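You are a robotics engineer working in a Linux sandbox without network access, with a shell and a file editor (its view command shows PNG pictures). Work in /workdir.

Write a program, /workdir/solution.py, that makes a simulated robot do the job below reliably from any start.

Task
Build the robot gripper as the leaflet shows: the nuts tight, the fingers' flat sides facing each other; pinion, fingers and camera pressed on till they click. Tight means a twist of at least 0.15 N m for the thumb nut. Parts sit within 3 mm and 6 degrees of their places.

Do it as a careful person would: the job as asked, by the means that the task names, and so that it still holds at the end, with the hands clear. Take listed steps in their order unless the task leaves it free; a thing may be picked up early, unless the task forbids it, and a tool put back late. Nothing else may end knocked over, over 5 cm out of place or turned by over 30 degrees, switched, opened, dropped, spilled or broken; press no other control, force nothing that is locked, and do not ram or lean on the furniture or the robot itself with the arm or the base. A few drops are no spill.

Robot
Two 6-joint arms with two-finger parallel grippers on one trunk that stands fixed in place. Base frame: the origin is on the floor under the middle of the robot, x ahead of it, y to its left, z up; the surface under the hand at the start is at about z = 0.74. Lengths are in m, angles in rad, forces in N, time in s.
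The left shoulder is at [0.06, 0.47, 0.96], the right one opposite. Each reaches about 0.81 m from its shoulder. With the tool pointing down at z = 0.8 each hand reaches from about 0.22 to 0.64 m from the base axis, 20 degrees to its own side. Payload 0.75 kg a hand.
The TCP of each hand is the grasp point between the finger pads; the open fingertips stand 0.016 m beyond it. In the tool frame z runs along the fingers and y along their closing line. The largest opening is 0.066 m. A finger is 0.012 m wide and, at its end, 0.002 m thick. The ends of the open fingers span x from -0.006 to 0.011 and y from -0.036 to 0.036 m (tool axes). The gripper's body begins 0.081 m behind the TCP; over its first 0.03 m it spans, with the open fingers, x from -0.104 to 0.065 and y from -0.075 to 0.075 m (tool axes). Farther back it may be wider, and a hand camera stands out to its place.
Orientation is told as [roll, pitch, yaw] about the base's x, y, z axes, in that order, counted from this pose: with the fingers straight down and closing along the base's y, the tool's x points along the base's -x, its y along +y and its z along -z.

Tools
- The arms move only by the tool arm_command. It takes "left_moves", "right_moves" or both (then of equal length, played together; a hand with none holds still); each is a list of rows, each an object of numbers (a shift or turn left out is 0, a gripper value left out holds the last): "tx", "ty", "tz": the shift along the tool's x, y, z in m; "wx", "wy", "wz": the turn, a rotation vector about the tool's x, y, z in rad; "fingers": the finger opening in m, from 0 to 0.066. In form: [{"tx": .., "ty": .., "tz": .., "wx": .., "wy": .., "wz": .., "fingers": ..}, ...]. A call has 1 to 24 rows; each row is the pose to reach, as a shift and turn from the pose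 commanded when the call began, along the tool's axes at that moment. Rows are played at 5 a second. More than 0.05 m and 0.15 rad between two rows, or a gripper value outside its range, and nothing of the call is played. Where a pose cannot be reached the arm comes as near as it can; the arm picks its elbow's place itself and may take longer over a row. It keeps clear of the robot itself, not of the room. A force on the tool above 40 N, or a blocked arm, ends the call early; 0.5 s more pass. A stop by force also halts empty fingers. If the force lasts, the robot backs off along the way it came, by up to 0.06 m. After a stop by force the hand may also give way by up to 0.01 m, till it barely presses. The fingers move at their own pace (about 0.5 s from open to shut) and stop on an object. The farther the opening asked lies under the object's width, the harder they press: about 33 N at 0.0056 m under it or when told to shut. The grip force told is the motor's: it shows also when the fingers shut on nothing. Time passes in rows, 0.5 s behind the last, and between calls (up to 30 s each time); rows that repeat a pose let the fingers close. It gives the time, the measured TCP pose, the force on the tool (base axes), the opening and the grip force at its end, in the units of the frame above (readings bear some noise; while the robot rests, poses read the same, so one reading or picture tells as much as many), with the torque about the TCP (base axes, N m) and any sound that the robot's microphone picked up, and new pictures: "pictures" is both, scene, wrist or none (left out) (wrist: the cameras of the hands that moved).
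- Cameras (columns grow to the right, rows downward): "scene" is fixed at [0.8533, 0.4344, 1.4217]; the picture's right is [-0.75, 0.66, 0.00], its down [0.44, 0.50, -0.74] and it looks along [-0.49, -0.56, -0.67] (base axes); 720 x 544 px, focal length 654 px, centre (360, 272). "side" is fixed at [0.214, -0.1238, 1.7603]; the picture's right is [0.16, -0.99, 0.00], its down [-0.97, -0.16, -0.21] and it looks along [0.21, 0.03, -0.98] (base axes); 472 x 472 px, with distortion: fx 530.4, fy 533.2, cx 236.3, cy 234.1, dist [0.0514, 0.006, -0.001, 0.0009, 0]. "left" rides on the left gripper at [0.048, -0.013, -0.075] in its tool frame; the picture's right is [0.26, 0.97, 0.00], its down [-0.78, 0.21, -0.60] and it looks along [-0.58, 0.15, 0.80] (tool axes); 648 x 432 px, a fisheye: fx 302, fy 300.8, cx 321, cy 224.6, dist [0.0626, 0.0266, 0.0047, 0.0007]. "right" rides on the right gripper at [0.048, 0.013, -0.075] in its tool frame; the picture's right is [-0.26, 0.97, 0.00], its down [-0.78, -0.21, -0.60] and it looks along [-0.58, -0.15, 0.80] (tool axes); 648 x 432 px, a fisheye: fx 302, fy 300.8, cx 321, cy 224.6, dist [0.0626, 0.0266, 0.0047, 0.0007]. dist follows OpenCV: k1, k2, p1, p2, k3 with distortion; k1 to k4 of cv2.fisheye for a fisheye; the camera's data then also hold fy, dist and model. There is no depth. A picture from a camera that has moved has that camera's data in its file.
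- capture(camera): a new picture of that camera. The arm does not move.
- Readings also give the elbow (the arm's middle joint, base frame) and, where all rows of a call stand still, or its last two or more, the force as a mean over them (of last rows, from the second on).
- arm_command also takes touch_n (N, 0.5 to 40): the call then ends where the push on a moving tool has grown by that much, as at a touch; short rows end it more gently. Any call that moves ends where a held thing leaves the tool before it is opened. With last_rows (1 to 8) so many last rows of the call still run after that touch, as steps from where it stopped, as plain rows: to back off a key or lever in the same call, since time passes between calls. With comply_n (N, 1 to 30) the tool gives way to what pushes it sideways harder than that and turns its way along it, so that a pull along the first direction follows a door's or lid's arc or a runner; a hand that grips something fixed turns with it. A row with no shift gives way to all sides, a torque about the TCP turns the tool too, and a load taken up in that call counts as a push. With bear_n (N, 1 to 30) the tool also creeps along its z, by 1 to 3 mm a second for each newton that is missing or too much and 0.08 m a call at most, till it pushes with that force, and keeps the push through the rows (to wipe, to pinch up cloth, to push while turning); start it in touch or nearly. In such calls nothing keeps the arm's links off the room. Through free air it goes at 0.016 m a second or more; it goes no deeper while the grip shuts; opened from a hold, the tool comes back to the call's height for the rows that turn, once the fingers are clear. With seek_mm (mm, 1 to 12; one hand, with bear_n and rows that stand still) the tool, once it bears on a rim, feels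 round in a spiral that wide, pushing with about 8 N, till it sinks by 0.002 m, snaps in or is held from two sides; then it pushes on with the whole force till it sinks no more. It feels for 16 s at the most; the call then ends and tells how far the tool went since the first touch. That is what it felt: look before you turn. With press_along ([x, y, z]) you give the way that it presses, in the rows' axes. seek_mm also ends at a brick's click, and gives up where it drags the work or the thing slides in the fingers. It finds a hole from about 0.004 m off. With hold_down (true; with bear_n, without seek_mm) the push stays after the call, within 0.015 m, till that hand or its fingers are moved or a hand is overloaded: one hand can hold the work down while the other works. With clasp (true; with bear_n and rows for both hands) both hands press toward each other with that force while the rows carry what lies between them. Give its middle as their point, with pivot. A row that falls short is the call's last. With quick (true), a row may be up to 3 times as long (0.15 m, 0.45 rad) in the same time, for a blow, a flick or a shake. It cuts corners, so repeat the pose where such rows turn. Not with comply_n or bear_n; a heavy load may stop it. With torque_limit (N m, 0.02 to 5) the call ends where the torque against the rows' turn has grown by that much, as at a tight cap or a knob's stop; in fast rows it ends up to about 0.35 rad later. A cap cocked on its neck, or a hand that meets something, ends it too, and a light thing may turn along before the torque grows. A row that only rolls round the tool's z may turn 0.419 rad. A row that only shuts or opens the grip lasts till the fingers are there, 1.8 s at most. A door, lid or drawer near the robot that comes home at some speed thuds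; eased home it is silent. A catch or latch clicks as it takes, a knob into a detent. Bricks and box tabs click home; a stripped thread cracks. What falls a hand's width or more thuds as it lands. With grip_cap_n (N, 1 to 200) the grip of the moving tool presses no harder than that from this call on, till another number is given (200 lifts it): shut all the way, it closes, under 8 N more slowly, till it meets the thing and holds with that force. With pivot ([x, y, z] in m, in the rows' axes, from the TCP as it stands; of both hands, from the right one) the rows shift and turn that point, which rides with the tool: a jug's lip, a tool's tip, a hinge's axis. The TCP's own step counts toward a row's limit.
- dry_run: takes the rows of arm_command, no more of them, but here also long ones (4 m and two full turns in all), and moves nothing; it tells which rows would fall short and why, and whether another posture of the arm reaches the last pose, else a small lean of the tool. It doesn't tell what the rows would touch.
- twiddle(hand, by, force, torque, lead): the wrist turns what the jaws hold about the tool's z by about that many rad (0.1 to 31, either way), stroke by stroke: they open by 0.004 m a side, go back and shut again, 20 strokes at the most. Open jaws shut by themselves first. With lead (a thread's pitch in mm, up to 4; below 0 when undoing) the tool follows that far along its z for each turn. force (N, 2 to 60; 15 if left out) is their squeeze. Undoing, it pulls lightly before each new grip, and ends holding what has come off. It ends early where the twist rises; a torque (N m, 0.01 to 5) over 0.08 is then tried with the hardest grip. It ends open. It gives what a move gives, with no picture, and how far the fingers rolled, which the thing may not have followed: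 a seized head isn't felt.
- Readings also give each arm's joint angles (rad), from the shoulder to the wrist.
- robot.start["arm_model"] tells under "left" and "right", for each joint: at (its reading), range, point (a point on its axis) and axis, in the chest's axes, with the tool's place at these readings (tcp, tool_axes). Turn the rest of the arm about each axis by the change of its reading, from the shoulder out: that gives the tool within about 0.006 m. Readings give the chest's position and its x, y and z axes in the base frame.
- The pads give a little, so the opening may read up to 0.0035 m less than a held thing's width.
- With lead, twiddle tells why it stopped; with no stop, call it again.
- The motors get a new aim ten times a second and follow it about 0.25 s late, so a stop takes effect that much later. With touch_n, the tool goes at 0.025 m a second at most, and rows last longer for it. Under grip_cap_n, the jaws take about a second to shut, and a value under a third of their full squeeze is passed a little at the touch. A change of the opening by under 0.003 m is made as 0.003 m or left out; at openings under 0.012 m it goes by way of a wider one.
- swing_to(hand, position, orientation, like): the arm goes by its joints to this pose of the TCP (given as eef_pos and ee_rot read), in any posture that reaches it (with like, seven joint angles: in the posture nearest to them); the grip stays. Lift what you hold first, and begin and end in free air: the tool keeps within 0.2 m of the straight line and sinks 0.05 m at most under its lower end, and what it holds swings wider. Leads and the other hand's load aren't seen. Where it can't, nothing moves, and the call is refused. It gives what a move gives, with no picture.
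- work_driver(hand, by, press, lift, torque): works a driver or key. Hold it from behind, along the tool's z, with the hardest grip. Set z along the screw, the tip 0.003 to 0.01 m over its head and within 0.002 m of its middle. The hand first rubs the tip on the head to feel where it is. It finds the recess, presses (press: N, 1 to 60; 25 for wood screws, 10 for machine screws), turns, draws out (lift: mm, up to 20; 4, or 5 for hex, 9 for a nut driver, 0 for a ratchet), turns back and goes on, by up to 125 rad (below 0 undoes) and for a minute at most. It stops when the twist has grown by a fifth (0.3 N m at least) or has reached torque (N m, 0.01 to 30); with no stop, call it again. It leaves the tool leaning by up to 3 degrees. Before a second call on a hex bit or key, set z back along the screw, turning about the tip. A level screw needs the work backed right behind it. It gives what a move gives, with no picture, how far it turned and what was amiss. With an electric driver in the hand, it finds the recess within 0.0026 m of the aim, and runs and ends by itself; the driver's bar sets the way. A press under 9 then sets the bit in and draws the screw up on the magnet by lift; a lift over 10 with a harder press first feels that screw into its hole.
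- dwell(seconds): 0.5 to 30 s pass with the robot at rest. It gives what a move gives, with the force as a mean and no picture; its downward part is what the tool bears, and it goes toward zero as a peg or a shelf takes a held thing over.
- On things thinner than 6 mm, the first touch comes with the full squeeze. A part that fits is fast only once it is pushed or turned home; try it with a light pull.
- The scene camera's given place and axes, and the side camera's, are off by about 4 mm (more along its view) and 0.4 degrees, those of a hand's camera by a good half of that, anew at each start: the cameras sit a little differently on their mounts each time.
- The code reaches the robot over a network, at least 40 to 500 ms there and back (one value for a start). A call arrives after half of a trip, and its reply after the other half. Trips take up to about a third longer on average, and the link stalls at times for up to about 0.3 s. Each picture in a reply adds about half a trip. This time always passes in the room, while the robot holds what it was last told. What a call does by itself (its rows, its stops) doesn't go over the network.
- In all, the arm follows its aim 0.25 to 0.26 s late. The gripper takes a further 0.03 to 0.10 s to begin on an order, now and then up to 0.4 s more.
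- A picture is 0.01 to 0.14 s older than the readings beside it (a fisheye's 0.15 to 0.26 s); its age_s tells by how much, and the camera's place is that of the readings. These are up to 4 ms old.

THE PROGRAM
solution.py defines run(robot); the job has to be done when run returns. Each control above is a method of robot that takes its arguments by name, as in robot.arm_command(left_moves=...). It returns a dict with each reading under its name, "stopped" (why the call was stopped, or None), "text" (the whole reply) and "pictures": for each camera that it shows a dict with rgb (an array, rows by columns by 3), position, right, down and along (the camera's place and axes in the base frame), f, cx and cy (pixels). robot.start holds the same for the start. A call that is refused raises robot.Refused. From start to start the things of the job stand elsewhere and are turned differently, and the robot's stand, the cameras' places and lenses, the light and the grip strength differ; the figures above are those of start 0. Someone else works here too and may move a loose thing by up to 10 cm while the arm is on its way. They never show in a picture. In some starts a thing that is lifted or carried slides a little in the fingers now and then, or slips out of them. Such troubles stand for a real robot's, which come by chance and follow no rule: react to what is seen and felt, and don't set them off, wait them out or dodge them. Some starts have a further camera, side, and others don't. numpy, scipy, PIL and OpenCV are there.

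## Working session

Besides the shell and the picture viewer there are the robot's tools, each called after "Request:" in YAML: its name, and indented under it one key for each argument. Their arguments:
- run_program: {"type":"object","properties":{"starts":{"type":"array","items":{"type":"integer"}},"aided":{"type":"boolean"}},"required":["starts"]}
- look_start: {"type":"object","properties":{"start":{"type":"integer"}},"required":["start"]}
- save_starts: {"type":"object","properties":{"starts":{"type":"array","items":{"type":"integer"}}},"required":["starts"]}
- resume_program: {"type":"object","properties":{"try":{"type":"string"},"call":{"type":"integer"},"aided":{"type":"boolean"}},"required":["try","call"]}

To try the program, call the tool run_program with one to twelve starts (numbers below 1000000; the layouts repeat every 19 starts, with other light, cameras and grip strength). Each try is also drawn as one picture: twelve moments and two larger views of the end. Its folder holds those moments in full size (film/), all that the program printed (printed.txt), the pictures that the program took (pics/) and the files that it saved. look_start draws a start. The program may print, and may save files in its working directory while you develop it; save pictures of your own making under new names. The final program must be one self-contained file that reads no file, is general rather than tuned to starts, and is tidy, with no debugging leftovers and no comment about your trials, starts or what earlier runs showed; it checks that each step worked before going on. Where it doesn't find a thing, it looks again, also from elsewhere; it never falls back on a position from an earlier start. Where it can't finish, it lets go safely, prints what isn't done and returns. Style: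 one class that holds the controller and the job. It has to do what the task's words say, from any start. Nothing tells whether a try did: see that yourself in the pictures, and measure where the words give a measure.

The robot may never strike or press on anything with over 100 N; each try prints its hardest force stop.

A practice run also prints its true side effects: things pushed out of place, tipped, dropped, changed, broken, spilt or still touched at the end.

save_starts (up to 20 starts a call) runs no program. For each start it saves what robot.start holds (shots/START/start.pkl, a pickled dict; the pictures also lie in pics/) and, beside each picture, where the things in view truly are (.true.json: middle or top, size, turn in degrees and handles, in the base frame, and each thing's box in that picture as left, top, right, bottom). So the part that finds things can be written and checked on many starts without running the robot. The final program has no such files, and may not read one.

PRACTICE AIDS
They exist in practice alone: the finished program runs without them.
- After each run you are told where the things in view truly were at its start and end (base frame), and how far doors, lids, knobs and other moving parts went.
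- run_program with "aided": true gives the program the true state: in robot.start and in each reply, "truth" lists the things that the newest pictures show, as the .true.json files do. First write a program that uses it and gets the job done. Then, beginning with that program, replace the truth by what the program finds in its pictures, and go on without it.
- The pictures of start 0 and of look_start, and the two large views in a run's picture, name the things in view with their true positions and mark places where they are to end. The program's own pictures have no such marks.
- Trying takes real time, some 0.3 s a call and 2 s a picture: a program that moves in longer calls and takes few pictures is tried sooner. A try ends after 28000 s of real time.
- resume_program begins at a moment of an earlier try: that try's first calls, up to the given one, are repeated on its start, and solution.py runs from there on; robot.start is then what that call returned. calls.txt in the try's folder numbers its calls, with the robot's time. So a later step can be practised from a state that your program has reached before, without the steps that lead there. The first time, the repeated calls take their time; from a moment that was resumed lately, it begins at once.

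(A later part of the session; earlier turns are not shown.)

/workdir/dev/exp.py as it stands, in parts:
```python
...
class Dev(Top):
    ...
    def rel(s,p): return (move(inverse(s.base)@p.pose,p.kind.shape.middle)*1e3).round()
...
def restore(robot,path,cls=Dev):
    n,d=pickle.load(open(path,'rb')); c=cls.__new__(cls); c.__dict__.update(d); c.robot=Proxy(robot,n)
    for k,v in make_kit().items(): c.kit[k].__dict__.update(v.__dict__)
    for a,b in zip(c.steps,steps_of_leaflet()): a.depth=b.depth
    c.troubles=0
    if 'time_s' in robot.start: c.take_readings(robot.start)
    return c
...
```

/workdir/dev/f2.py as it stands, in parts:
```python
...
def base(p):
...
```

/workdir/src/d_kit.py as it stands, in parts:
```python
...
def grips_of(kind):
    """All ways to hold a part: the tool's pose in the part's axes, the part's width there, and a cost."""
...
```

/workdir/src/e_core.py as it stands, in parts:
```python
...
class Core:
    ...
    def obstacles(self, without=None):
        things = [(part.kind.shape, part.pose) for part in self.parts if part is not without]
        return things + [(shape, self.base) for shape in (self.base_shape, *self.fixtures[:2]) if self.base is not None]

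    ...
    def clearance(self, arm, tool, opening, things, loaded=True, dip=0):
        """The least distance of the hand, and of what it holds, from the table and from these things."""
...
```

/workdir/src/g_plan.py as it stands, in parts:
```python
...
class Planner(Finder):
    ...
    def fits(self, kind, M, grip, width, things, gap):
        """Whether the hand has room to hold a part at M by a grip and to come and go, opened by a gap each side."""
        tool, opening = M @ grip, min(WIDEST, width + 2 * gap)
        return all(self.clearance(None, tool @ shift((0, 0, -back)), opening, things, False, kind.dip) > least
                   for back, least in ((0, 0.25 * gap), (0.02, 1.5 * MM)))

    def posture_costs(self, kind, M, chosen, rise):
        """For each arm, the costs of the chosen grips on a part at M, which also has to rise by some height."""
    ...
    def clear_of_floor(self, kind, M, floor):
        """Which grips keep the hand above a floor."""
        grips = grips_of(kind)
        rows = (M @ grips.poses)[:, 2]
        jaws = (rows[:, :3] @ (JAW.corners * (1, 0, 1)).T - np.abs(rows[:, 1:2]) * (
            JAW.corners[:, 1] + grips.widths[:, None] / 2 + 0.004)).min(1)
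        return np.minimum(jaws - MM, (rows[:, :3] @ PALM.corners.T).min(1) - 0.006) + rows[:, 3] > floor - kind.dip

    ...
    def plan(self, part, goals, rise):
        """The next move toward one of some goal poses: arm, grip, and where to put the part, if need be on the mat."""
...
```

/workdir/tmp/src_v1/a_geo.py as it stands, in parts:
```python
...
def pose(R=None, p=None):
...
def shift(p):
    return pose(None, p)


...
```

View /workdir/tmp/a.png

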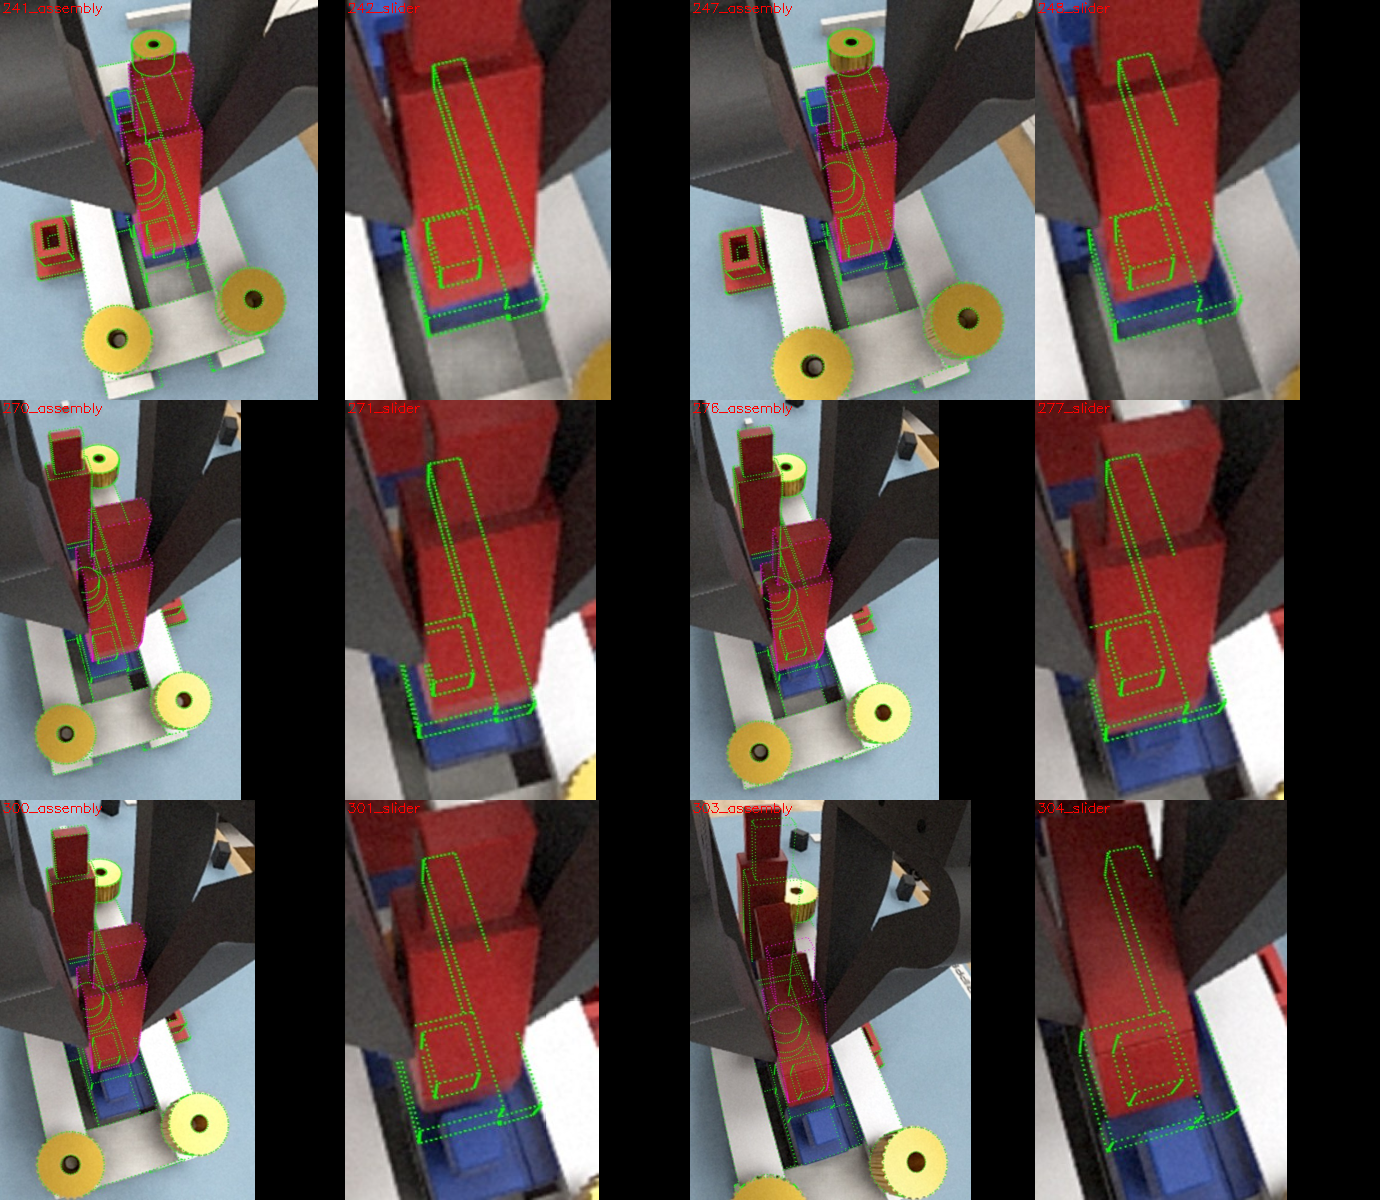

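```bash
cd /workdir; cat > dev/t_p2.py <<'E'
import sys; sys.path.insert(0,'/workdir/dev')
from exp import *
class D(Dev):
    def note(s,*a): pass
for path in sys.argv[1:]:
    c=restore(Rec(start={},Refused=None),path,D); st=next(s for s in c.steps if not s.done); kind=c.kit[st.name]
    for part in [p for p in c.parts if p.kind is kind and not p.step]:
        print(c.rel(part),part.pose[2].round(2),[round(np.linalg.norm((part.pose[:3,3]-a.shoulder)[:2]),3) for a in c.arms])
        G=grips_of(kind); ch=np.flatnonzero(c.clear_of_floor(kind,part.pose,c.base[2,3]-MAT_THICKNESS)); C=c.posture_costs(kind,part.pose,ch,0.02)
        ok=ch[np.isfinite(C.min(0))]; print(len(ch),len(ok),sum(c.fits(kind,part.pose,G.poses[g],G.widths[g],c.obstacles(part),0.004) for g in ok))
        print(np.unique([round(c.clearance(None,part.pose@G.poses[g],G.widths[g]+0.008,c.obstacles(part),False)*1e3,1) for g in ok]))
        t=time.time()
        try: P=c.plan(part,shift(UP*kind.drop)@c.base@st.place@kind.alike,st.depth+0.01); print('ok',P.final)
        except Trouble as e: print(e)
        print(time.time()-t)
E
python dev/t_p2.py runs/033_start10/ck_done9.pkl runs/033_start13/ck_done9.pkl; grep -A3 -B3 "no grip" runs/033_start10/log.txt | head -30 | cut -c1-150
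```

```text
[105. -38.   8.] [-0.02  0.    1.    0.75] [np.float64(0.739), np.float64(0.724)]
360 25 0
[-24.4 -22.6 -22.5 -22.  -21.3 -21.1 -19.4 -19.  -18.9 -17.5 -17.4 -17.  -16.8 -16.4 -14.8 -14.4 -12.   -6.1  -4.4]
no grip takes the nut to its place
3.3117666244506836
[142. -21.  -2.] [ 0.   -0.   -1.    0.76] [np.float64(0.646), np.float64(0.801)]
24 0 0
[]
no grip takes the nut to its place
4.308204650878906
[190 566] ck done6 190
[191 570] inspect nut 0.89 rival 0.76 tilt 1 [104. -38.   9.] #113
[193 578] inspect nut 0.93 rival 0.79 tilt 1 [105. -38.   9.] #114
[193 578] TROUBLE no grip takes the nut to its place
[195 586] inspect nut 1.00 rival 0.85 tilt 0 [ -87. -163.    8.] #115
[195 586] MOVE nut left final [30, 30] elbow [np.float64(0.48), np.float64(1.16)] w 22 [ 0.  0. 10.]
[196 593] hover 1.01 [-1.   0.3  0.8  0.1  0.2 -0. ] #116
--
[445 1279] TROUBLE the nut slipped out of the fingers
[448 1285] inspect nut 0.89 rival 0.76 tilt 0 [105. -38.   9.] #155
[450 1292] inspect nut 0.92 rival 0.80 tilt 1 [106. -38.   9.] #156
[450 1292] TROUBLE no grip takes the nut to its place
[452 1300] inspect nut 0.95 rival 0.82 tilt 1 [106. -37.  10.] #157
[454 1308] inspect nut 0.91 rival 0.79 tilt 1 [106. -38.   9.] #158
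[454 1308] TROUBLE no grip takes the nut to its place
[466 1350] survey 10
[467 1355] inspect nut 1.00 rival 0.82 tilt 0 [-127.  -10.    8.] #159
[467 1355] MOVE nut left final [0, 0] elbow [np.float64(0.92), np.float64(0.73)] w 22 [ 0.  0. 10.]
--
[536 1583] ck done9 536
[537 1587] inspect nut 0.95 rival 0.83 tilt 1 [106. -36.  11.] #175
[539 1594] inspect nut 0.92 rival 0.79 tilt 1 [106. -38.   9.] #176
[539 1594] TROUBLE no grip takes the nut to its place
[541 1601] inspect nut 0.89 rival 0.76 tilt 1 [106. -38.   9.] #177
[543 1608] inspect nut 0.92 rival 0.79 tilt 2 [106. -38.   9.] #178
[543 1608] TROUBLE no grip takes the nut to its place
[545 1615] inspect nut 0.95 rival 0.81 tilt 1 [106. -37.  10.] #179
[547 1622] inspect nut 0.92 rival 0.78 tilt 1 [106. -38.   9.] #180
[547 1622] TROUBLE no grip takes the nut to its place
[558 1660] survey 9
```

```bash
cd /workdir; L=runs/033_start15/log.txt; grep -E "^\[(20[0-9]|21[0-9]|22[0-9]|23[0-9]|31[5-9]|32[0-9]|33[0-9]|34[0-9]|35[0-9]) " $L | grep -vE "\]   (hold)|\] (ck|inspect|hover|down) " | cut -c1-150; grep -E "stopped|heard" runs/033_start15/calls.log runs/033_start10/calls.log| cut -c1-250
```

```text
[201 529] MOVE nut right down [22, 22] elbow [np.float64(0.75), np.float64(1.28)] w 22 [ 0.  0. 10.]
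[204 537] shut right [-0.7 -0.   1.  -0.1 -0.1 -0.2] open 20.6 of 21.5 31.4
[207 542] anchor right True [ 0  1  6  1 -5 -1]
[207 542] TROUBLE the nut slipped out of the fingers
[210 548] MOVE nut right down [0, 0] elbow [np.float64(1.13), np.float64(0.94)] w 22 [ 0.  0. 10.]
[215 560] shut right [ 2.2 -1.1 -0.4 -0.1 -0.1 -0.2] open 20.9 of 21.5 31.3
[221 573] MOVE nut left final [7, 8] elbow [np.float64(0.97), np.float64(0.69)] w 22 [ 0.  0. 10.]
[227 593] shut left [ 1.6  0.8  1.1  0.  -0.1  0.1] open 19.4 of 21.5 31.0
[230 607]   assembly sup 0.68 n 839 [ 0.2  0.5  0.  -0.1  0.4 -0.1] #160
[231 610]   assembly sup 0.66 n 783 [ 0.7  0.2  0.3 -0.2  0.3 -0. ] #162
[231 610] TRY nut 1 [-3.   2.2] aim [0. 0.] z 2.2 [-0.1  0.   0.1] enc 838.6 Fz 2.5 bias [ 2.4 -1.7  2.3] 
[232 613]   assembly sup 0.71 n 762 [ 0.7 -0.1  0.9 -0.2  0.7  0.2] #164
[232 613] TRY nut 2 [-0.6 -0. ] aim [0. 0.] z -1.4 [-0.2 -0.2 -0. ] enc 835.6 Fz 7.6 bias [ 2.7 -1.8  2.3] 
[233 615]   assembly sup 0.71 n 496 [ 0.6 -0.   0.6  0.2  0.5  0. ] #166
[234 616]   assembly sup 0.70 n 512 [0.1 0.4 0.9 0.3 0.6 0.1] #168
[234 616] PULL [-0.5  0.2  5.9] [-0.6  0.2  5.8] rise 0.3 3
[238 624]   assembly sup 0.56 n 562 [ 0.4  0.4  0.4 -0.2  0.4  0.2] #169
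[319 853] anchor left True [ 0  0  0 -1  0  2]
[319 853]   turned stopped in row 12 (left hand): the torque grew by the amount twist -0.01 [ 0  0  0 -1  0  2] [ 0.6 -0.6  0. ] [0.05, -0.2, 0.02]
[320 854]   creep 1 twist 0.26 q5 0.265 [ 3  6 -4 -4  1 27] [0.17, 0.06, 0.24] 19.4 
[320 854] STROKE left tilt 20 11 of 20 turns 6.50 True 19.4
[323 858]   assembly sup 0.67 n 1282 [ 0.2  1.1  0.7 -0.1 -0.4 -0.2] #170
[323 858] PLACED nut sup 0.80 n 153 [-0.6  0.5  0.9] [0.7 0.6 0.2] #171
[323 858] DONE 7 nut cpu 85 mem 234
[326 870] MOVE nut right final [7, 8] elbow [np.float64(0.76), np.float64(0.67)] w 22 [ 0.  0. 10.]
[331 881] shut right [3.2 0.3 1.3 0.5 0.3 0.3] open 20.9 of 21.5 31.0
[333 886]   assembly sup 0.66 n 1258 [-0.3 -0.5  0.  -0.3 -0.1 -0.2] #177
[334 889]   assembly sup 0.64 n 1244 [-0.  -0.9 -0.3 -0.3 -0.2 -0.2] #179
[334 889] TRY nut 1 [0.1 0.5] aim [0. 0.] z 4.8 [0.1 0.  0.3] enc 841.9 Fz 2.2 bias [ 0.1 -0.3  0.5] 
[335 892]   assembly sup 0.62 n 1212 [ 0.2 -0.3 -0.3 -0.1 -0.1 -0. ] #181
[335 892] TRY nut 2 [ 1.  -0.3] aim [0. 0.] z -0.5 [ 0.1 -1.1 -0.2] enc 835.9 Fz 5.6 bias [-0.2 -0.2  0.5] 
[336 894]   assembly sup 0.61 n 696 [ 0.6 -0.5 -0.7 -0.2  0.6 -0.2] #183
[337 896]   assembly sup 0.47 n 776 [ 1.1 -1.6  1.9 -1.4  1.6  0.9] #185
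[337 896] PULL [ 0.9 -0.3  7.3] [-3.7  1.9 12.3] rise 9.2 4
[339 901]   assembly sup 0.59 n 1220 [-0.4 -1.2  4.6 -1.6  0.3  1.3] #187
[339 901] TRY nut 3 [1.2 0.4] aim [-0.2  0. ] z -0.1 [ 1.6 -0.7 -1.6] enc 842.7 Fz 12.7 bias [-0.8 -0.4  0.5] 
[340 904]   assembly sup 0.63 n 961 [ 1.8 -2.8  4.9 -2.9  0.4  0.9] #189
[341 906]   assembly sup 0.63 n 966 [ 2.6 -1.8  4.1 -3.2 -0.7  2. ] #191
[341 906] PULL [0.5 0.3 6.4] [ 0.8  0.1 14.3] rise 8.0 2
[343 910]   assembly sup 0.60 n 1169 [ 2.5 -2.1  2.3 -3.  -0.1  2.1] #193
[343 910] TRY nut 4 [-2.  -2.9] aim [-0.2  0. ] z -0.2 [ 2.8 -0.6 -2.2] enc 840.8 Fz 12.8 bias [-0.2  0.6  0.5] 
[344 912]   assembly sup 0.62 n 1219 [ 2.6 -1.8  3.7 -3.3 -0.6  2.1] #195
[344 912] PULL [-2.  -2.9  7.2] [-1.  -2.  10.8] rise 5.6 0
[346 916]   assembly sup 0.60 n 1186 [ 2.5 -1.6  2.2 -3.  -0.2  2.2] #197
[346 916] TRY nut 5 [-0.7 -3.5] aim [-0.2  0. ] z -0.3 [ 1.9  0.4 -1.5] enc 840.9 Fz 12.3 bias [-0.   1.8  0.5] 
[347 918]   assembly sup 0.63 n 1257 [ 3.1 -1.5  5.2 -3.4 -0.6  2.3] #199
[347 918] PULL [-0.7 -3.5  7.1] [-0.3 -3.7 10.5] rise 6.8 0
[351 927]   assembly sup 0.34 n 1408 [ 2.3 -0.5  2.  -1.8 -0.5  0.9] #200
[354 936]   turned  twist 0.09 [ 3 17  2 -3 -3 11] [-10.3 -11.7   0.1] [0.13, -0.15, 0.09]
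[354 936] STROKE right tilt 20 20 of 20 turns 0.41 False 20.6
[359 946] TROUBLE the fingers did not close on the nut as they should
runs/033_start15/calls.log:117 331.1 arm_command ['heard: snap']
runs/033_start15/calls.log:206 541.0 arm_command ['stopped in row 5 (right hand): the held thing left the tool; the commanded pose is now the measured one']
runs/033_start15/calls.log:318 851.8 arm_command ['stopped in row 12 (left hand): the torque grew by the amount asked; the commanded pose is now the measured one']
runs/033_start10/calls.log:93 301.3 arm_command ['heard: snap']
runs/033_start10/calls.log:421 1211.5 arm_command ['stopped in row 6 (right hand): the torque grew by the amount asked; the commanded pose is now the measured one']
runs/033_start10/calls.log:444 1277.5 arm_command ['stopped in row 5 (left hand): the held thing left the tool; the commanded pose is now the measured one']
runs/033_start10/calls.log:530 1573.9 arm_command ['stopped in row 14 (left hand): the torque grew by the amount asked; the commanded pose is now the measured one']
```

```bash
cd /workdir; ls; wc -l src/*.py; cat solution.py; cat exp.py
```

```text
dev
pics
runs
shots
solution.py
src
start0
tmp
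   229 src/a_geo.py
   220 src/b_vision.py
   119 src/c_arm.py
   224 src/d_kit.py
   378 src/e_core.py
   238 src/f_find.py
   112 src/g_plan.py
   122 src/h_hand.py
   208 src/i_fit.py
   124 src/j_nut.py
    50 src/k_job.py
  2024 total
import sys; sys.path.insert(0,'/workdir/dev')
from exp import *
def run(robot):
    c=Dev(Proxy(robot)); guarded(c,c.build)cat: exp.py: No such file or directory
```

```bash
cd /workdir; cat src/a_geo.py src/b_vision.py
```

```text
import itertools
from types import SimpleNamespace as Rec
import cv2
import numpy as np
from scipy.optimize import least_squares
from scipy.spatial import ConvexHull
from scipy.spatial.transform import Rotation

MM = 0.001
UP = np.array([0.0, 0.0, 1.0])


# ---------------------------------------------------------------- rigid motions

def unit(v):
    v = np.asarray(v, float)
    return v / (np.linalg.norm(v, axis=-1, keepdims=True) + 1e-12)


def turn(w):
    """Rotation matrix of a rotation vector."""
    return cv2.Rodrigues(np.array(w, float))[0]


def turn_vector(R):
    return Rotation.from_matrix(R).as_rotvec()


def angle_of(R):
    return float(np.arccos(np.clip((np.trace(R[:3, :3]) - 1) / 2, -1, 1)))


def rot_x(a):
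    return turn([a, 0, 0])


def rot_y(a):
    return turn([0, a, 0])


def rot_z(a):
    return turn([0, 0, a])


def pose(R=None, p=None):
    M = np.eye(4)
    if R is not None:
        M[:3, :3] = R
    if p is not None:
        M[:3, 3] = p
    return M


def shift(p):
    return pose(None, p)


def inverse(M):
    return np.linalg.inv(M)


def move(M, points):
    return np.asarray(points) @ M[:3, :3].T + M[:3, 3]


def twist(x):
    """Pose of a six-vector: shift, then rotation vector."""
    return pose(turn(x[3:6]), x[:3])


def twist_of(M):
    return np.r_[M[:3, 3], turn_vector(M[:3, :3])]


# ---------------------------------------------------------------- cameras

def lens_of(picture):
    return Rec(f=np.array([picture['f'], picture.get('fy', picture['f'])]),
               c=np.array([picture['cx'], picture['cy']]),
               k=np.array(picture.get('dist', np.zeros(5)), float),
               fisheye=picture.get('model') == 'fisheye')


def place_of(picture):
    u, _, vt = np.linalg.svd(np.array([picture['right'], picture['down'], picture['along']], float).T)
    return pose(u @ vt, picture['position'])


def project(lens, points):
    """Pixels of points given in the camera's axes."""
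    x, y, z, k = points[..., 0], points[..., 1], points[..., 2], lens.k
    if lens.fisheye:
        r = np.hypot(x, y) + 1e-12
        t = np.arctan2(r, z)
        s = t * t
        g = t * (1 + s * (k[0] + s * (k[1] + s * (k[2] + s * k[3])))) / r
        return np.stack([x * g, y * g], -1) * lens.f + lens.c
    z = np.maximum(z, 1e-3)
    x, y = x / z, y / z
    s = x * x + y * y
    g = 1 + s * (k[0] + s * (k[1] + s * k[4]))
    return np.stack([x * g + 2 * k[2] * x * y + k[3] * (s + 2 * x * x),
                     y * g + k[2] * (s + 2 * y * y) + 2 * k[3] * x * y], -1) * lens.f + lens.c


def rays(lens, pixels):
    """Unit rays, in the camera's axes, through pixels."""
    q, k = (np.asarray(pixels, float) - lens.c) / lens.f, lens.k
    if lens.fisheye:
        d = np.linalg.norm(q, axis=-1) + 1e-12
        t = d.copy()
        for _ in range(6):
            s = t * t
            t = t - ((t * (1 + s * (k[0] + s * (k[1] + s * (k[2] + s * k[3])))) - d)
                     / (1 + s * (3 * k[0] + s * (5 * k[1] + s * (7 * k[2] + s * 9 * k[3])))))
        return np.concatenate([q * (np.sin(t) / d)[..., None], np.cos(t)[..., None]], -1)
    v = np.concatenate([q, np.ones(q.shape[:-1] + (1,))], -1)
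    for _ in range(6):
        v[..., :2] += q - (project(lens, v) - lens.c) / lens.f
    return unit(v)


def pixel_jacobian(lens, points):
    """Pixels, and their derivatives by the points (n, 2, 3)."""
    px = project(lens, points)
    return px, np.stack([(project(lens, points + 1e-6 * e) - px) * 1e6 for e in np.eye(3)], -1)


def sample(image, px):
    """Bilinear samples of an image at an (n, m, 2) array of pixels."""
    return cv2.remap(image, px.astype(np.float32), None, cv2.INTER_LINEAR, borderMode=cv2.BORDER_REPLICATE)


# ---------------------------------------------------------------- shapes (given in mm, kept in m)

def outline(x0, x1, y0, y1, z, r=0.0):
    """A rectangle at height z, with corners rounded by r."""
    corners = [(x1 - r, y1 - r), (x0 + r, y1 - r), (x0 + r, y0 + r), (x1 - r, y0 + r)]
    arc = np.linspace(0, np.pi / 2, 5) if r else [0.0]
    return np.array([(x + r * np.cos(a + i * np.pi / 2), y + r * np.sin(a + i * np.pi / 2), z)
                     for i, (x, y) in enumerate(corners) for a in arc])


def circle(x, y, z, r, n=24):
    a = np.arange(n) * 2 * np.pi / n
    r = r * 2 / (1 + np.cos(np.pi / n))
    return np.stack([x + r * np.cos(a), y + r * np.sin(a), np.full(n, float(z))], -1)


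def block(x0, x1, y0, y1, z0, z1, r=0.0):
    return outline(x0, x1, y0, y1, z0, r), outline(x0, x1, y0, y1, z1, r)


def rod(x, y, r, z0, z1, r1=None):
    return circle(x, y, z0, r), circle(x, y, z1, r if r1 is None else r1)


def frame(outer, inner, z0, z1):
    """Four walls between two rectangles (x0, x1, y0, y1)."""
    (a, b, c, d), (e, f, g, h) = outer, inner
    return [block(a, e, c, d, z0, z1), block(f, b, c, d, z0, z1),
            block(a, b, c, g, z0, z1), block(a, b, h, d, z0, z1)]


def depth_in(shape, points):
    """How far points lie inside a shape; outside, minus a lower bound of their distance."""
    h = points @ shape.normals.T - shape.offsets
    return -np.maximum.reduceat(h, shape.starts, axis=-1).min(-1)


def make_shape(solids, rings=(), step=1.0):
    """A body of convex solids (bottom and top polygon each), with points along all its edges.

    rings are rims of holes: (polygon, sign of the z normal of the face they lie in)."""
    vertices, normals, offsets, starts, edges = [], [], [], [], []
    for low, high in solids:
        n, first = len(low), len(vertices)
        vertices += [*low, *high]
        side = unit(np.cross(np.roll(low, -1, 0) - low + np.roll(high, -1, 0) - high,
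                             high - low + np.roll(high - low, -1, 0)))
        starts.append(len(normals))
        normals += [*side, -UP, UP]
        offsets += [*(side * low).sum(1), -low[0, 2], high[0, 2]]
        for i in range(n):
            j = (i + 1) % n
            edges += [(first + i, first + j, side[i], -UP, 0), (first + n + i, first + n + j, side[i], UP, 0),
                      (first + i, first + n + i, side[i], side[i - 1], int(side[i] @ side[i - 1] > 0.9))]
    for ring, sign in rings:
        n, first = len(ring), len(vertices)
        vertices += [*ring]
        edges += [(first + i, first + (i + 1) % n, sign * UP, sign * UP, 2) for i in range(n)]
    V = np.array(vertices) * MM
    shape = Rec(corners=np.vstack([np.vstack(s) for s in solids]) * MM, normals=np.array(normals),
                offsets=np.array(offsets) * MM, starts=np.array(starts))
    ends = np.cumsum([0] + [2 * len(low) for low, _ in solids])
    shape.slices = [slice(i, j) for i, j in zip(ends, ends[1:])]
    low, high = shape.corners.min(0), shape.corners.max(0)
    shape.low, shape.high = low, high
    shape.middle, shape.radius = (low + high) / 2, np.linalg.norm(high - low) / 2
    a, b, n1, n2, kind = (np.array(column) for column in zip(*edges))
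    count = np.maximum(1, np.round(np.linalg.norm(V[b] - V[a], axis=1) / (step * MM))).astype(int)
    edge = np.repeat(np.arange(len(a)), count)
    along = np.concatenate([(np.arange(c) + 0.5) / c for c in count])[:, None]
    a, b, n1, n2, kind = a[edge], b[edge], n1[edge], n2[edge], kind[edge]
    P = V[a] * (1 - along) + V[b] * along
    inside = sum(depth_in(shape, P + 0.05 * MM * (i * n1 + j * n2)) > 0 for i in (-1, 1) for j in (-1, 1))
    keep = (kind == 2) | np.where(kind == 1, depth_in(shape, P + 0.05 * MM * (n1 + n2)) < 0, inside % 2 == 1)
    keep[np.setdiff1d(np.flatnonzero(keep), np.flatnonzero(keep)[
        np.unique(np.round(P[keep] / (0.3 * step * MM)), axis=0, return_index=True)[1]])] = False
    shape.points, shape.tangents = P[keep], unit(V[b] - V[a])[keep]
    shape.n1, shape.n2, shape.kind, shape.edge = n1[keep], n2[keep], kind[keep], edge[keep]
    shape.convex = (inside == 1)[keep] | (shape.kind == 1)
    return shape


def blocked(shape, eye, points, skin=0.15 * MM):
    """Which points the shape hides from the eye (all in the shape's axes)."""
    d = points - eye
    out = np.zeros(len(points), bool)
    to_middle = shape.middle - eye
    near = np.linalg.norm(np.cross(unit(d), to_middle), axis=1) < shape.radius + abs(skin)
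    if near.any():
        slope = (d[near] @ shape.normals.T).astype(np.float32)
        slope[np.abs(slope) < 1e-9] = 1e-9
        t = (shape.offsets - skin - shape.normals @ eye).astype(np.float32) / slope
        enter = np.maximum.reduceat(np.where(slope < 0, t, np.float32(0)), shape.starts, axis=1)
        leave = np.minimum.reduceat(np.where(slope > 0, t, np.float32(1)), shape.starts, axis=1)
        out[near] = (enter < leave).any(1)
    return out
from a_geo import *


# ---------------------------------------------------------------- pictures

MAT_COLOUR = np.array([150, 180, 205], np.float32)


def make_view(picture):
    """A picture with its lens and place; covers are (shape, pose in the camera's axes, margin) of what hides it."""
    image = cv2.GaussianBlur(np.asarray(picture['rgb']).astype(np.float32), (0, 0), 0.7)
    return Rec(image=image, lens=lens_of(picture), camera=place_of(picture), gain=np.ones(3, np.float32),
               covers=[], arm=None)


def in_picture(view, points):
    """Pixels of points given in the camera's axes, and which of them lie in the picture."""
    px = project(view.lens, points)
    h, w = view.image.shape[:2]
    inside = (points[..., 2] > 0.01) & (px > 3).all(-1) & (px < (w - 4, h - 4)).all(-1)
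    if view.lens.fisheye:
        inside &= np.linalg.norm(px - view.lens.c, axis=-1) < 0.54 * w
    return px, inside


def likeness(rgb, colour):
    """From -1 to 1: how well balanced pixels match one of the kit's colours."""
    logs = np.log(rgb + 8)
    u, v, light = logs[..., 0] - logs[..., 1], logs[..., 2] - logs[..., 1], rgb.max(-1)
    tests = {
        'red': lambda: [(u - 0.55) / 0.25, (v + 0.55) / 0.2],
        'blue': lambda: [(v - 0.4) / 0.12],
        'yellow': lambda: [(-v - 0.9 * u - 0.32) / 0.1, (0.36 - 0.15 * v - u) / 0.08],
        'orange': lambda: [(u - 0.34 + 0.15 * v) / 0.08, (-v - 0.35) / 0.15],
        'black': lambda: [(np.maximum(58, 118 - 190 * np.abs(u - v)) - light) / 15, (0.4 - np.abs(u)) / 0.1],
        'grey': lambda: [(np.clip(300 - 1300 * np.abs(u - v + 0.04), 58, 165) - light) / 15, (0.3 - np.abs(u)) / 0.1],
        'white': lambda: [(light - 90) / 20, (u - v + 0.14) / 0.07, (0.28 - u + v) / 0.07],
        'mat': lambda: [(light - 100) / 20, (v - u - 0.17) / 0.06, (0.55 - v + u) / 0.1],
    }
    return np.clip(np.minimum.reduce(tests[colour]()), -1, 1).astype(np.float32)


def seen_edges(view, shape, M, covers):
    """Indices of the edge points that a view shows of a shape at M; poses are in the camera's axes."""
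    eye = inverse(M)[:3, 3]
    d = unit(eye - shape.points)
    f1, f2 = (d * shape.n1).sum(1), (d * shape.n2).sum(1)
    facing = np.where(shape.kind == 1, f1 * f2 < 0, np.maximum(f1, f2) > 0.03)
    i = np.flatnonzero(facing | ~shape.convex & (shape.kind == 0))
    i = i[in_picture(view, move(M, shape.points[i]))[1]]
    for other, N, margin in covers:
        back = inverse(N)
        i = i[~blocked(other, back[:3, 3], move(back @ M, shape.points[i]), -margin)]
    return i[~blocked(shape, eye, shape.points[i])]


def contour_sides(shape, eye, i):
    """For edge points on a shape's contour the direction out of it, for the others zero."""
    across = unit(np.cross(shape.tangents[i], shape.points[i] - eye))
    hit = [blocked(shape, eye, eye + 3 * (shape.points[i] + s * 0.5 * MM * across - eye), 0) for s in (-1, 1)]
    return across * (hit[0].astype(float) - hit[1])[:, None]


def edge_lines(view, points, tangents):
    """Pixels of edge points (camera's axes), the edges' normals there, and the pixels gained along them per metre."""
    px, J = pixel_jacobian(view.lens, points)
    t = unit(np.einsum('nij,nj->ni', J, tangents))
    normal = np.stack([-t[:, 1], t[:, 0]], -1)
    return px, normal, np.einsum('ni,nij->nj', normal, J)


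def edge_offsets(view, px, normal, edge, sigma):
    """For each point the offset of the picture's likeliest edge along its normal, and that edge's strength."""
    reach = np.ceil(2.5 * sigma)
    s = np.arange(-reach - 1, reach + 1.01, 0.5)
    colours = sample(view.image, px[:, None] + normal[:, None] * s[None, :, None]) * view.gain
    level = colours.mean(-1)[:, 2:-2]
    colours = (colours / 128) ** 1.4 * 91
    slope = colours[:, 2:] - colours[:, :-2]
    total, count = slope.copy(), np.ones(len(px))
    for k in (1, 2):
        same = edge[k:] == edge[:-k]
        total[k:][same] += slope[:-k][same]
        total[:-k][same] += slope[k:][same]
        count[k:] += same
        count[:-k] += same
    g = np.sqrt((total ** 2).sum(-1)) / count[:, None]
    left, mid, right, s = g[:, :-2], g[:, 1:-1], g[:, 2:], s[2:-2]
    strength = mid ** 2 / (mid ** 2 + 0.4 * (level + 10) * (level / 128 + 0.01) ** 0.8)
    merit = np.where((mid >= left) & (mid > right), strength * np.exp(-0.5 * (s / sigma) ** 2), 0)
    rows, best = np.arange(len(px)), merit.argmax(1)
    a, b, c = left[rows, best], mid[rows, best], right[rows, best]
    offset = s[best] + 0.25 * np.clip((c - a) / np.maximum(2 * b - a - c, 1e-6), -1, 1)
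    return offset, np.where(merit[rows, best] > 0, strength[rows, best], 0)


def colour_offsets(view, px, outward, colour, sigma):
    """For each contour point the offset outward at which the colour ends, and how sharply it does."""
    reach = int(np.ceil(2 * sigma))
    s = np.arange(-reach - 3, reach + 3.01)
    like = likeness(sample(view.image, px[:, None] + outward[:, None] * s[None, :, None]) * view.gain, colour)
    step = (like[:, :-5] + like[:, 1:-4] + like[:, 2:-3] - like[:, 3:-2] - like[:, 4:-1] - like[:, 5:]) / 6
    s = s[2:-3] + 0.5
    best = (step * np.exp(-0.25 * (s / sigma) ** 2)).argmax(1)
    return s[best], np.clip(step[np.arange(len(px)), best], 0, 1)


def nudged(M, x, about):
    """A pose shifted by x[:3] and turned by x[3:] about a point."""
    R = turn(x[3:])
    return pose(R, about + x[:3] - R @ about) @ M


def fit(bodies, M, sights, spread, sigmas, colour=None, others=()):
    """Refine the pose M of a rigid group of (shape, pose) on the edges in some (view, camera pose).

    spread: how far M may be off, in shift and turn. sigmas: search widths in pixels, round by round;
    with a colour, those over 2 go by that colour's contour. others: (shape, pose) that may stand in front."""
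    start, middle = M, move(bodies[0][1], bodies[0][0].middle)
    prior = np.diag(1 / np.asarray(spread, float) ** 2)
    seen, known, support, count = [], np.zeros((6, 6)), 0.0, 0
    for round_, sigma in enumerate(sigmas):
        if round_ % 3 == 0:
            seen = [piece for view, camera in sights for piece in seen_pieces(bodies, M, view, camera, others, colour)]
        about = move(M, middle)
        known, pull, support, count = np.zeros((6, 6)), np.zeros(6), 0.0, 0
        for view, camera, points, tangents, edge, outward in seen:
            to_camera = inverse(camera) @ M
            px, normal, gain = edge_lines(view, move(to_camera, points), tangents @ to_camera[:3, :3].T)
            if colour and sigma > 2:
                side = np.sign((gain * (outward @ to_camera[:3, :3].T)).sum(1))
                offset, weight = colour_offsets(view, px, normal * side[:, None], colour, sigma)
                offset, weight = offset * side, weight * side ** 2
            else:
                offset, weight = edge_offsets(view, px, normal, edge, sigma)
            support += (weight * np.exp(-0.5 * (offset / 0.7) ** 2)).sum()
            count += len(px)
            weight = weight / (1 + (offset / (0.6 * sigma)) ** 2) / max(2, sigma) ** 2 * 2
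            gain = gain @ camera[:3, :3].T
            J = np.hstack([gain, np.cross(move(M, points) - about, gain)])
            known += J.T @ (J * weight[:, None])
            pull += J.T @ (weight * offset)
        gone = np.r_[about - move(start, middle), turn_vector(M[:3, :3] @ start[:3, :3].T)]
        M = nudged(M, np.linalg.solve(known + prior, pull - prior @ gone), about)
    return Rec(pose=M, known=known, support=support / (count + 10), count=count)


def seen_pieces(bodies, M, view, camera, others, colour):
    """The edge points that a view shows of each body of a group, in the group's axes."""
    back = inverse(camera)
    placed = [(shape, back @ M @ N, 0.3 * MM) for shape, N in bodies]
    front = view.covers + [(shape, back @ N, MM) for shape, N in others]
    for k, (shape, N) in enumerate(bodies):
        i = seen_edges(view, shape, placed[k][1], front + placed[:k] + placed[k + 1:])
        if len(i):
            outward = contour_sides(shape, inverse(placed[k][1])[:3, 3], i) @ N[:3, :3].T if colour else None
            yield view, camera, move(N, shape.points[i]), shape.tangents[i] @ N[:3, :3].T, shape.edge[i], outward


def paint(canvas, shape, M, focal, value=1, grow=0):
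    """Draw the silhouette of a shape at M into the middle of a pinhole picture."""
    points = move(M, shape.corners)
    px = points[:, :2] / np.maximum(points[:, 2:], 0.004) * focal + (len(canvas) - 1) / 2
    px = np.clip(px * 16, -3e5, 3e5).astype(np.int32)
    for solid in shape.slices:
        if points[solid, 2].max() > 0.004:
            hull = cv2.convexHull(px[solid])
            cv2.fillConvexPoly(canvas, hull, value, cv2.LINE_8, 4)
            if grow:
                cv2.polylines(canvas, [hull], True, value, 2 * grow, cv2.LINE_8, 4)
    return canvas


def make_patch(view, camera, point, half, size, others=()):
    """A square pinhole picture round a point, half metres to each side, with a mask of what is not hidden."""
    target = move(inverse(camera), point)
    along = unit(target)
    right = unit(np.cross([0, 1, 0], along))
    axes = pose(np.stack([right, np.cross(along, right), along], 1))
    focal = (size - 1) / 2 * np.linalg.norm(target) / half
    steps = (np.arange(size) - (size - 1) / 2) / focal
    grid = np.stack([*np.meshgrid(steps, steps), np.ones((size, size))], -1)
    px, inside = in_picture(view, grid @ axes[:3, :3].T)
    hidden = np.zeros((size, size), np.uint8)
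    for shape, N, _ in view.covers:
        paint(hidden, shape, inverse(axes) @ N, focal, grow=1)
    for shape, N in others:
        paint(hidden, shape, inverse(camera @ axes) @ N, focal)
    return Rec(rgb=sample(view.image, px) * view.gain, free=inside & (hidden == 0), focal=focal, camera=camera @ axes)


def stencil(shape, M, focal, size):
    """A shape's silhouette and a narrow band round it."""
    inner = paint(np.zeros((size, size), np.uint8), shape, M, focal)
    inner = cv2.erode(inner, np.ones((2, 2), np.uint8), anchor=(0, 0)) | cv2.erode(inner, np.ones((2, 2), np.uint8))
    return inner.astype(np.float32), (cv2.dilate(inner, np.ones((7, 7), np.uint8)) - inner).astype(np.float32)


def match_outlines(patch, colour, shape, poses, size):
    """Slide the silhouette of each pose over a patch; gives (contrast, pose turned to its best place)."""
    like = likeness(patch.rgb, colour) * patch.free
    eye, back, found = patch.camera[:3, 3], inverse(patch.camera), []
    for M in poses:
        inner, band = stencil(shape, back @ M, patch.focal, size)
        weights = inner / (inner.sum() + 1) - band / (band.sum() + 1)
        _, best, _, place = cv2.minMaxLoc(cv2.matchTemplate(like, weights, cv2.TM_CCORR))
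        off = (np.array(place) - (len(like) - size) / 2) / patch.focal
        middle = move(M, shape.middle)
        ray = patch.camera[:3, :3] @ np.r_[off, 1]
        found.append((best / 2, M, eye + unit(ray) * np.linalg.norm(middle - eye) - middle))
    return sorted(found, key=lambda item: -item[0])


def contrast(view, camera, shape, M, colour, others=()):
    """From -1 to 1, how well a shape at M fills a blot of its colour; and how much of it is in sight."""
    patch = make_patch(view, camera, move(M, shape.middle), 1.25 * shape.radius, 96, others)
    inner, band = stencil(shape, inverse(patch.camera) @ M, patch.focal, 96)
    like, inner_seen, band_seen = likeness(patch.rgb, colour), inner * patch.free, band * patch.free
    return Rec(inside=(like * inner_seen).sum() / (inner_seen.sum() + 5), seen=inner_seen.sum() / (inner.sum() + 1),
               outside=(like * band_seen).sum() / (band_seen.sum() + 5))
```

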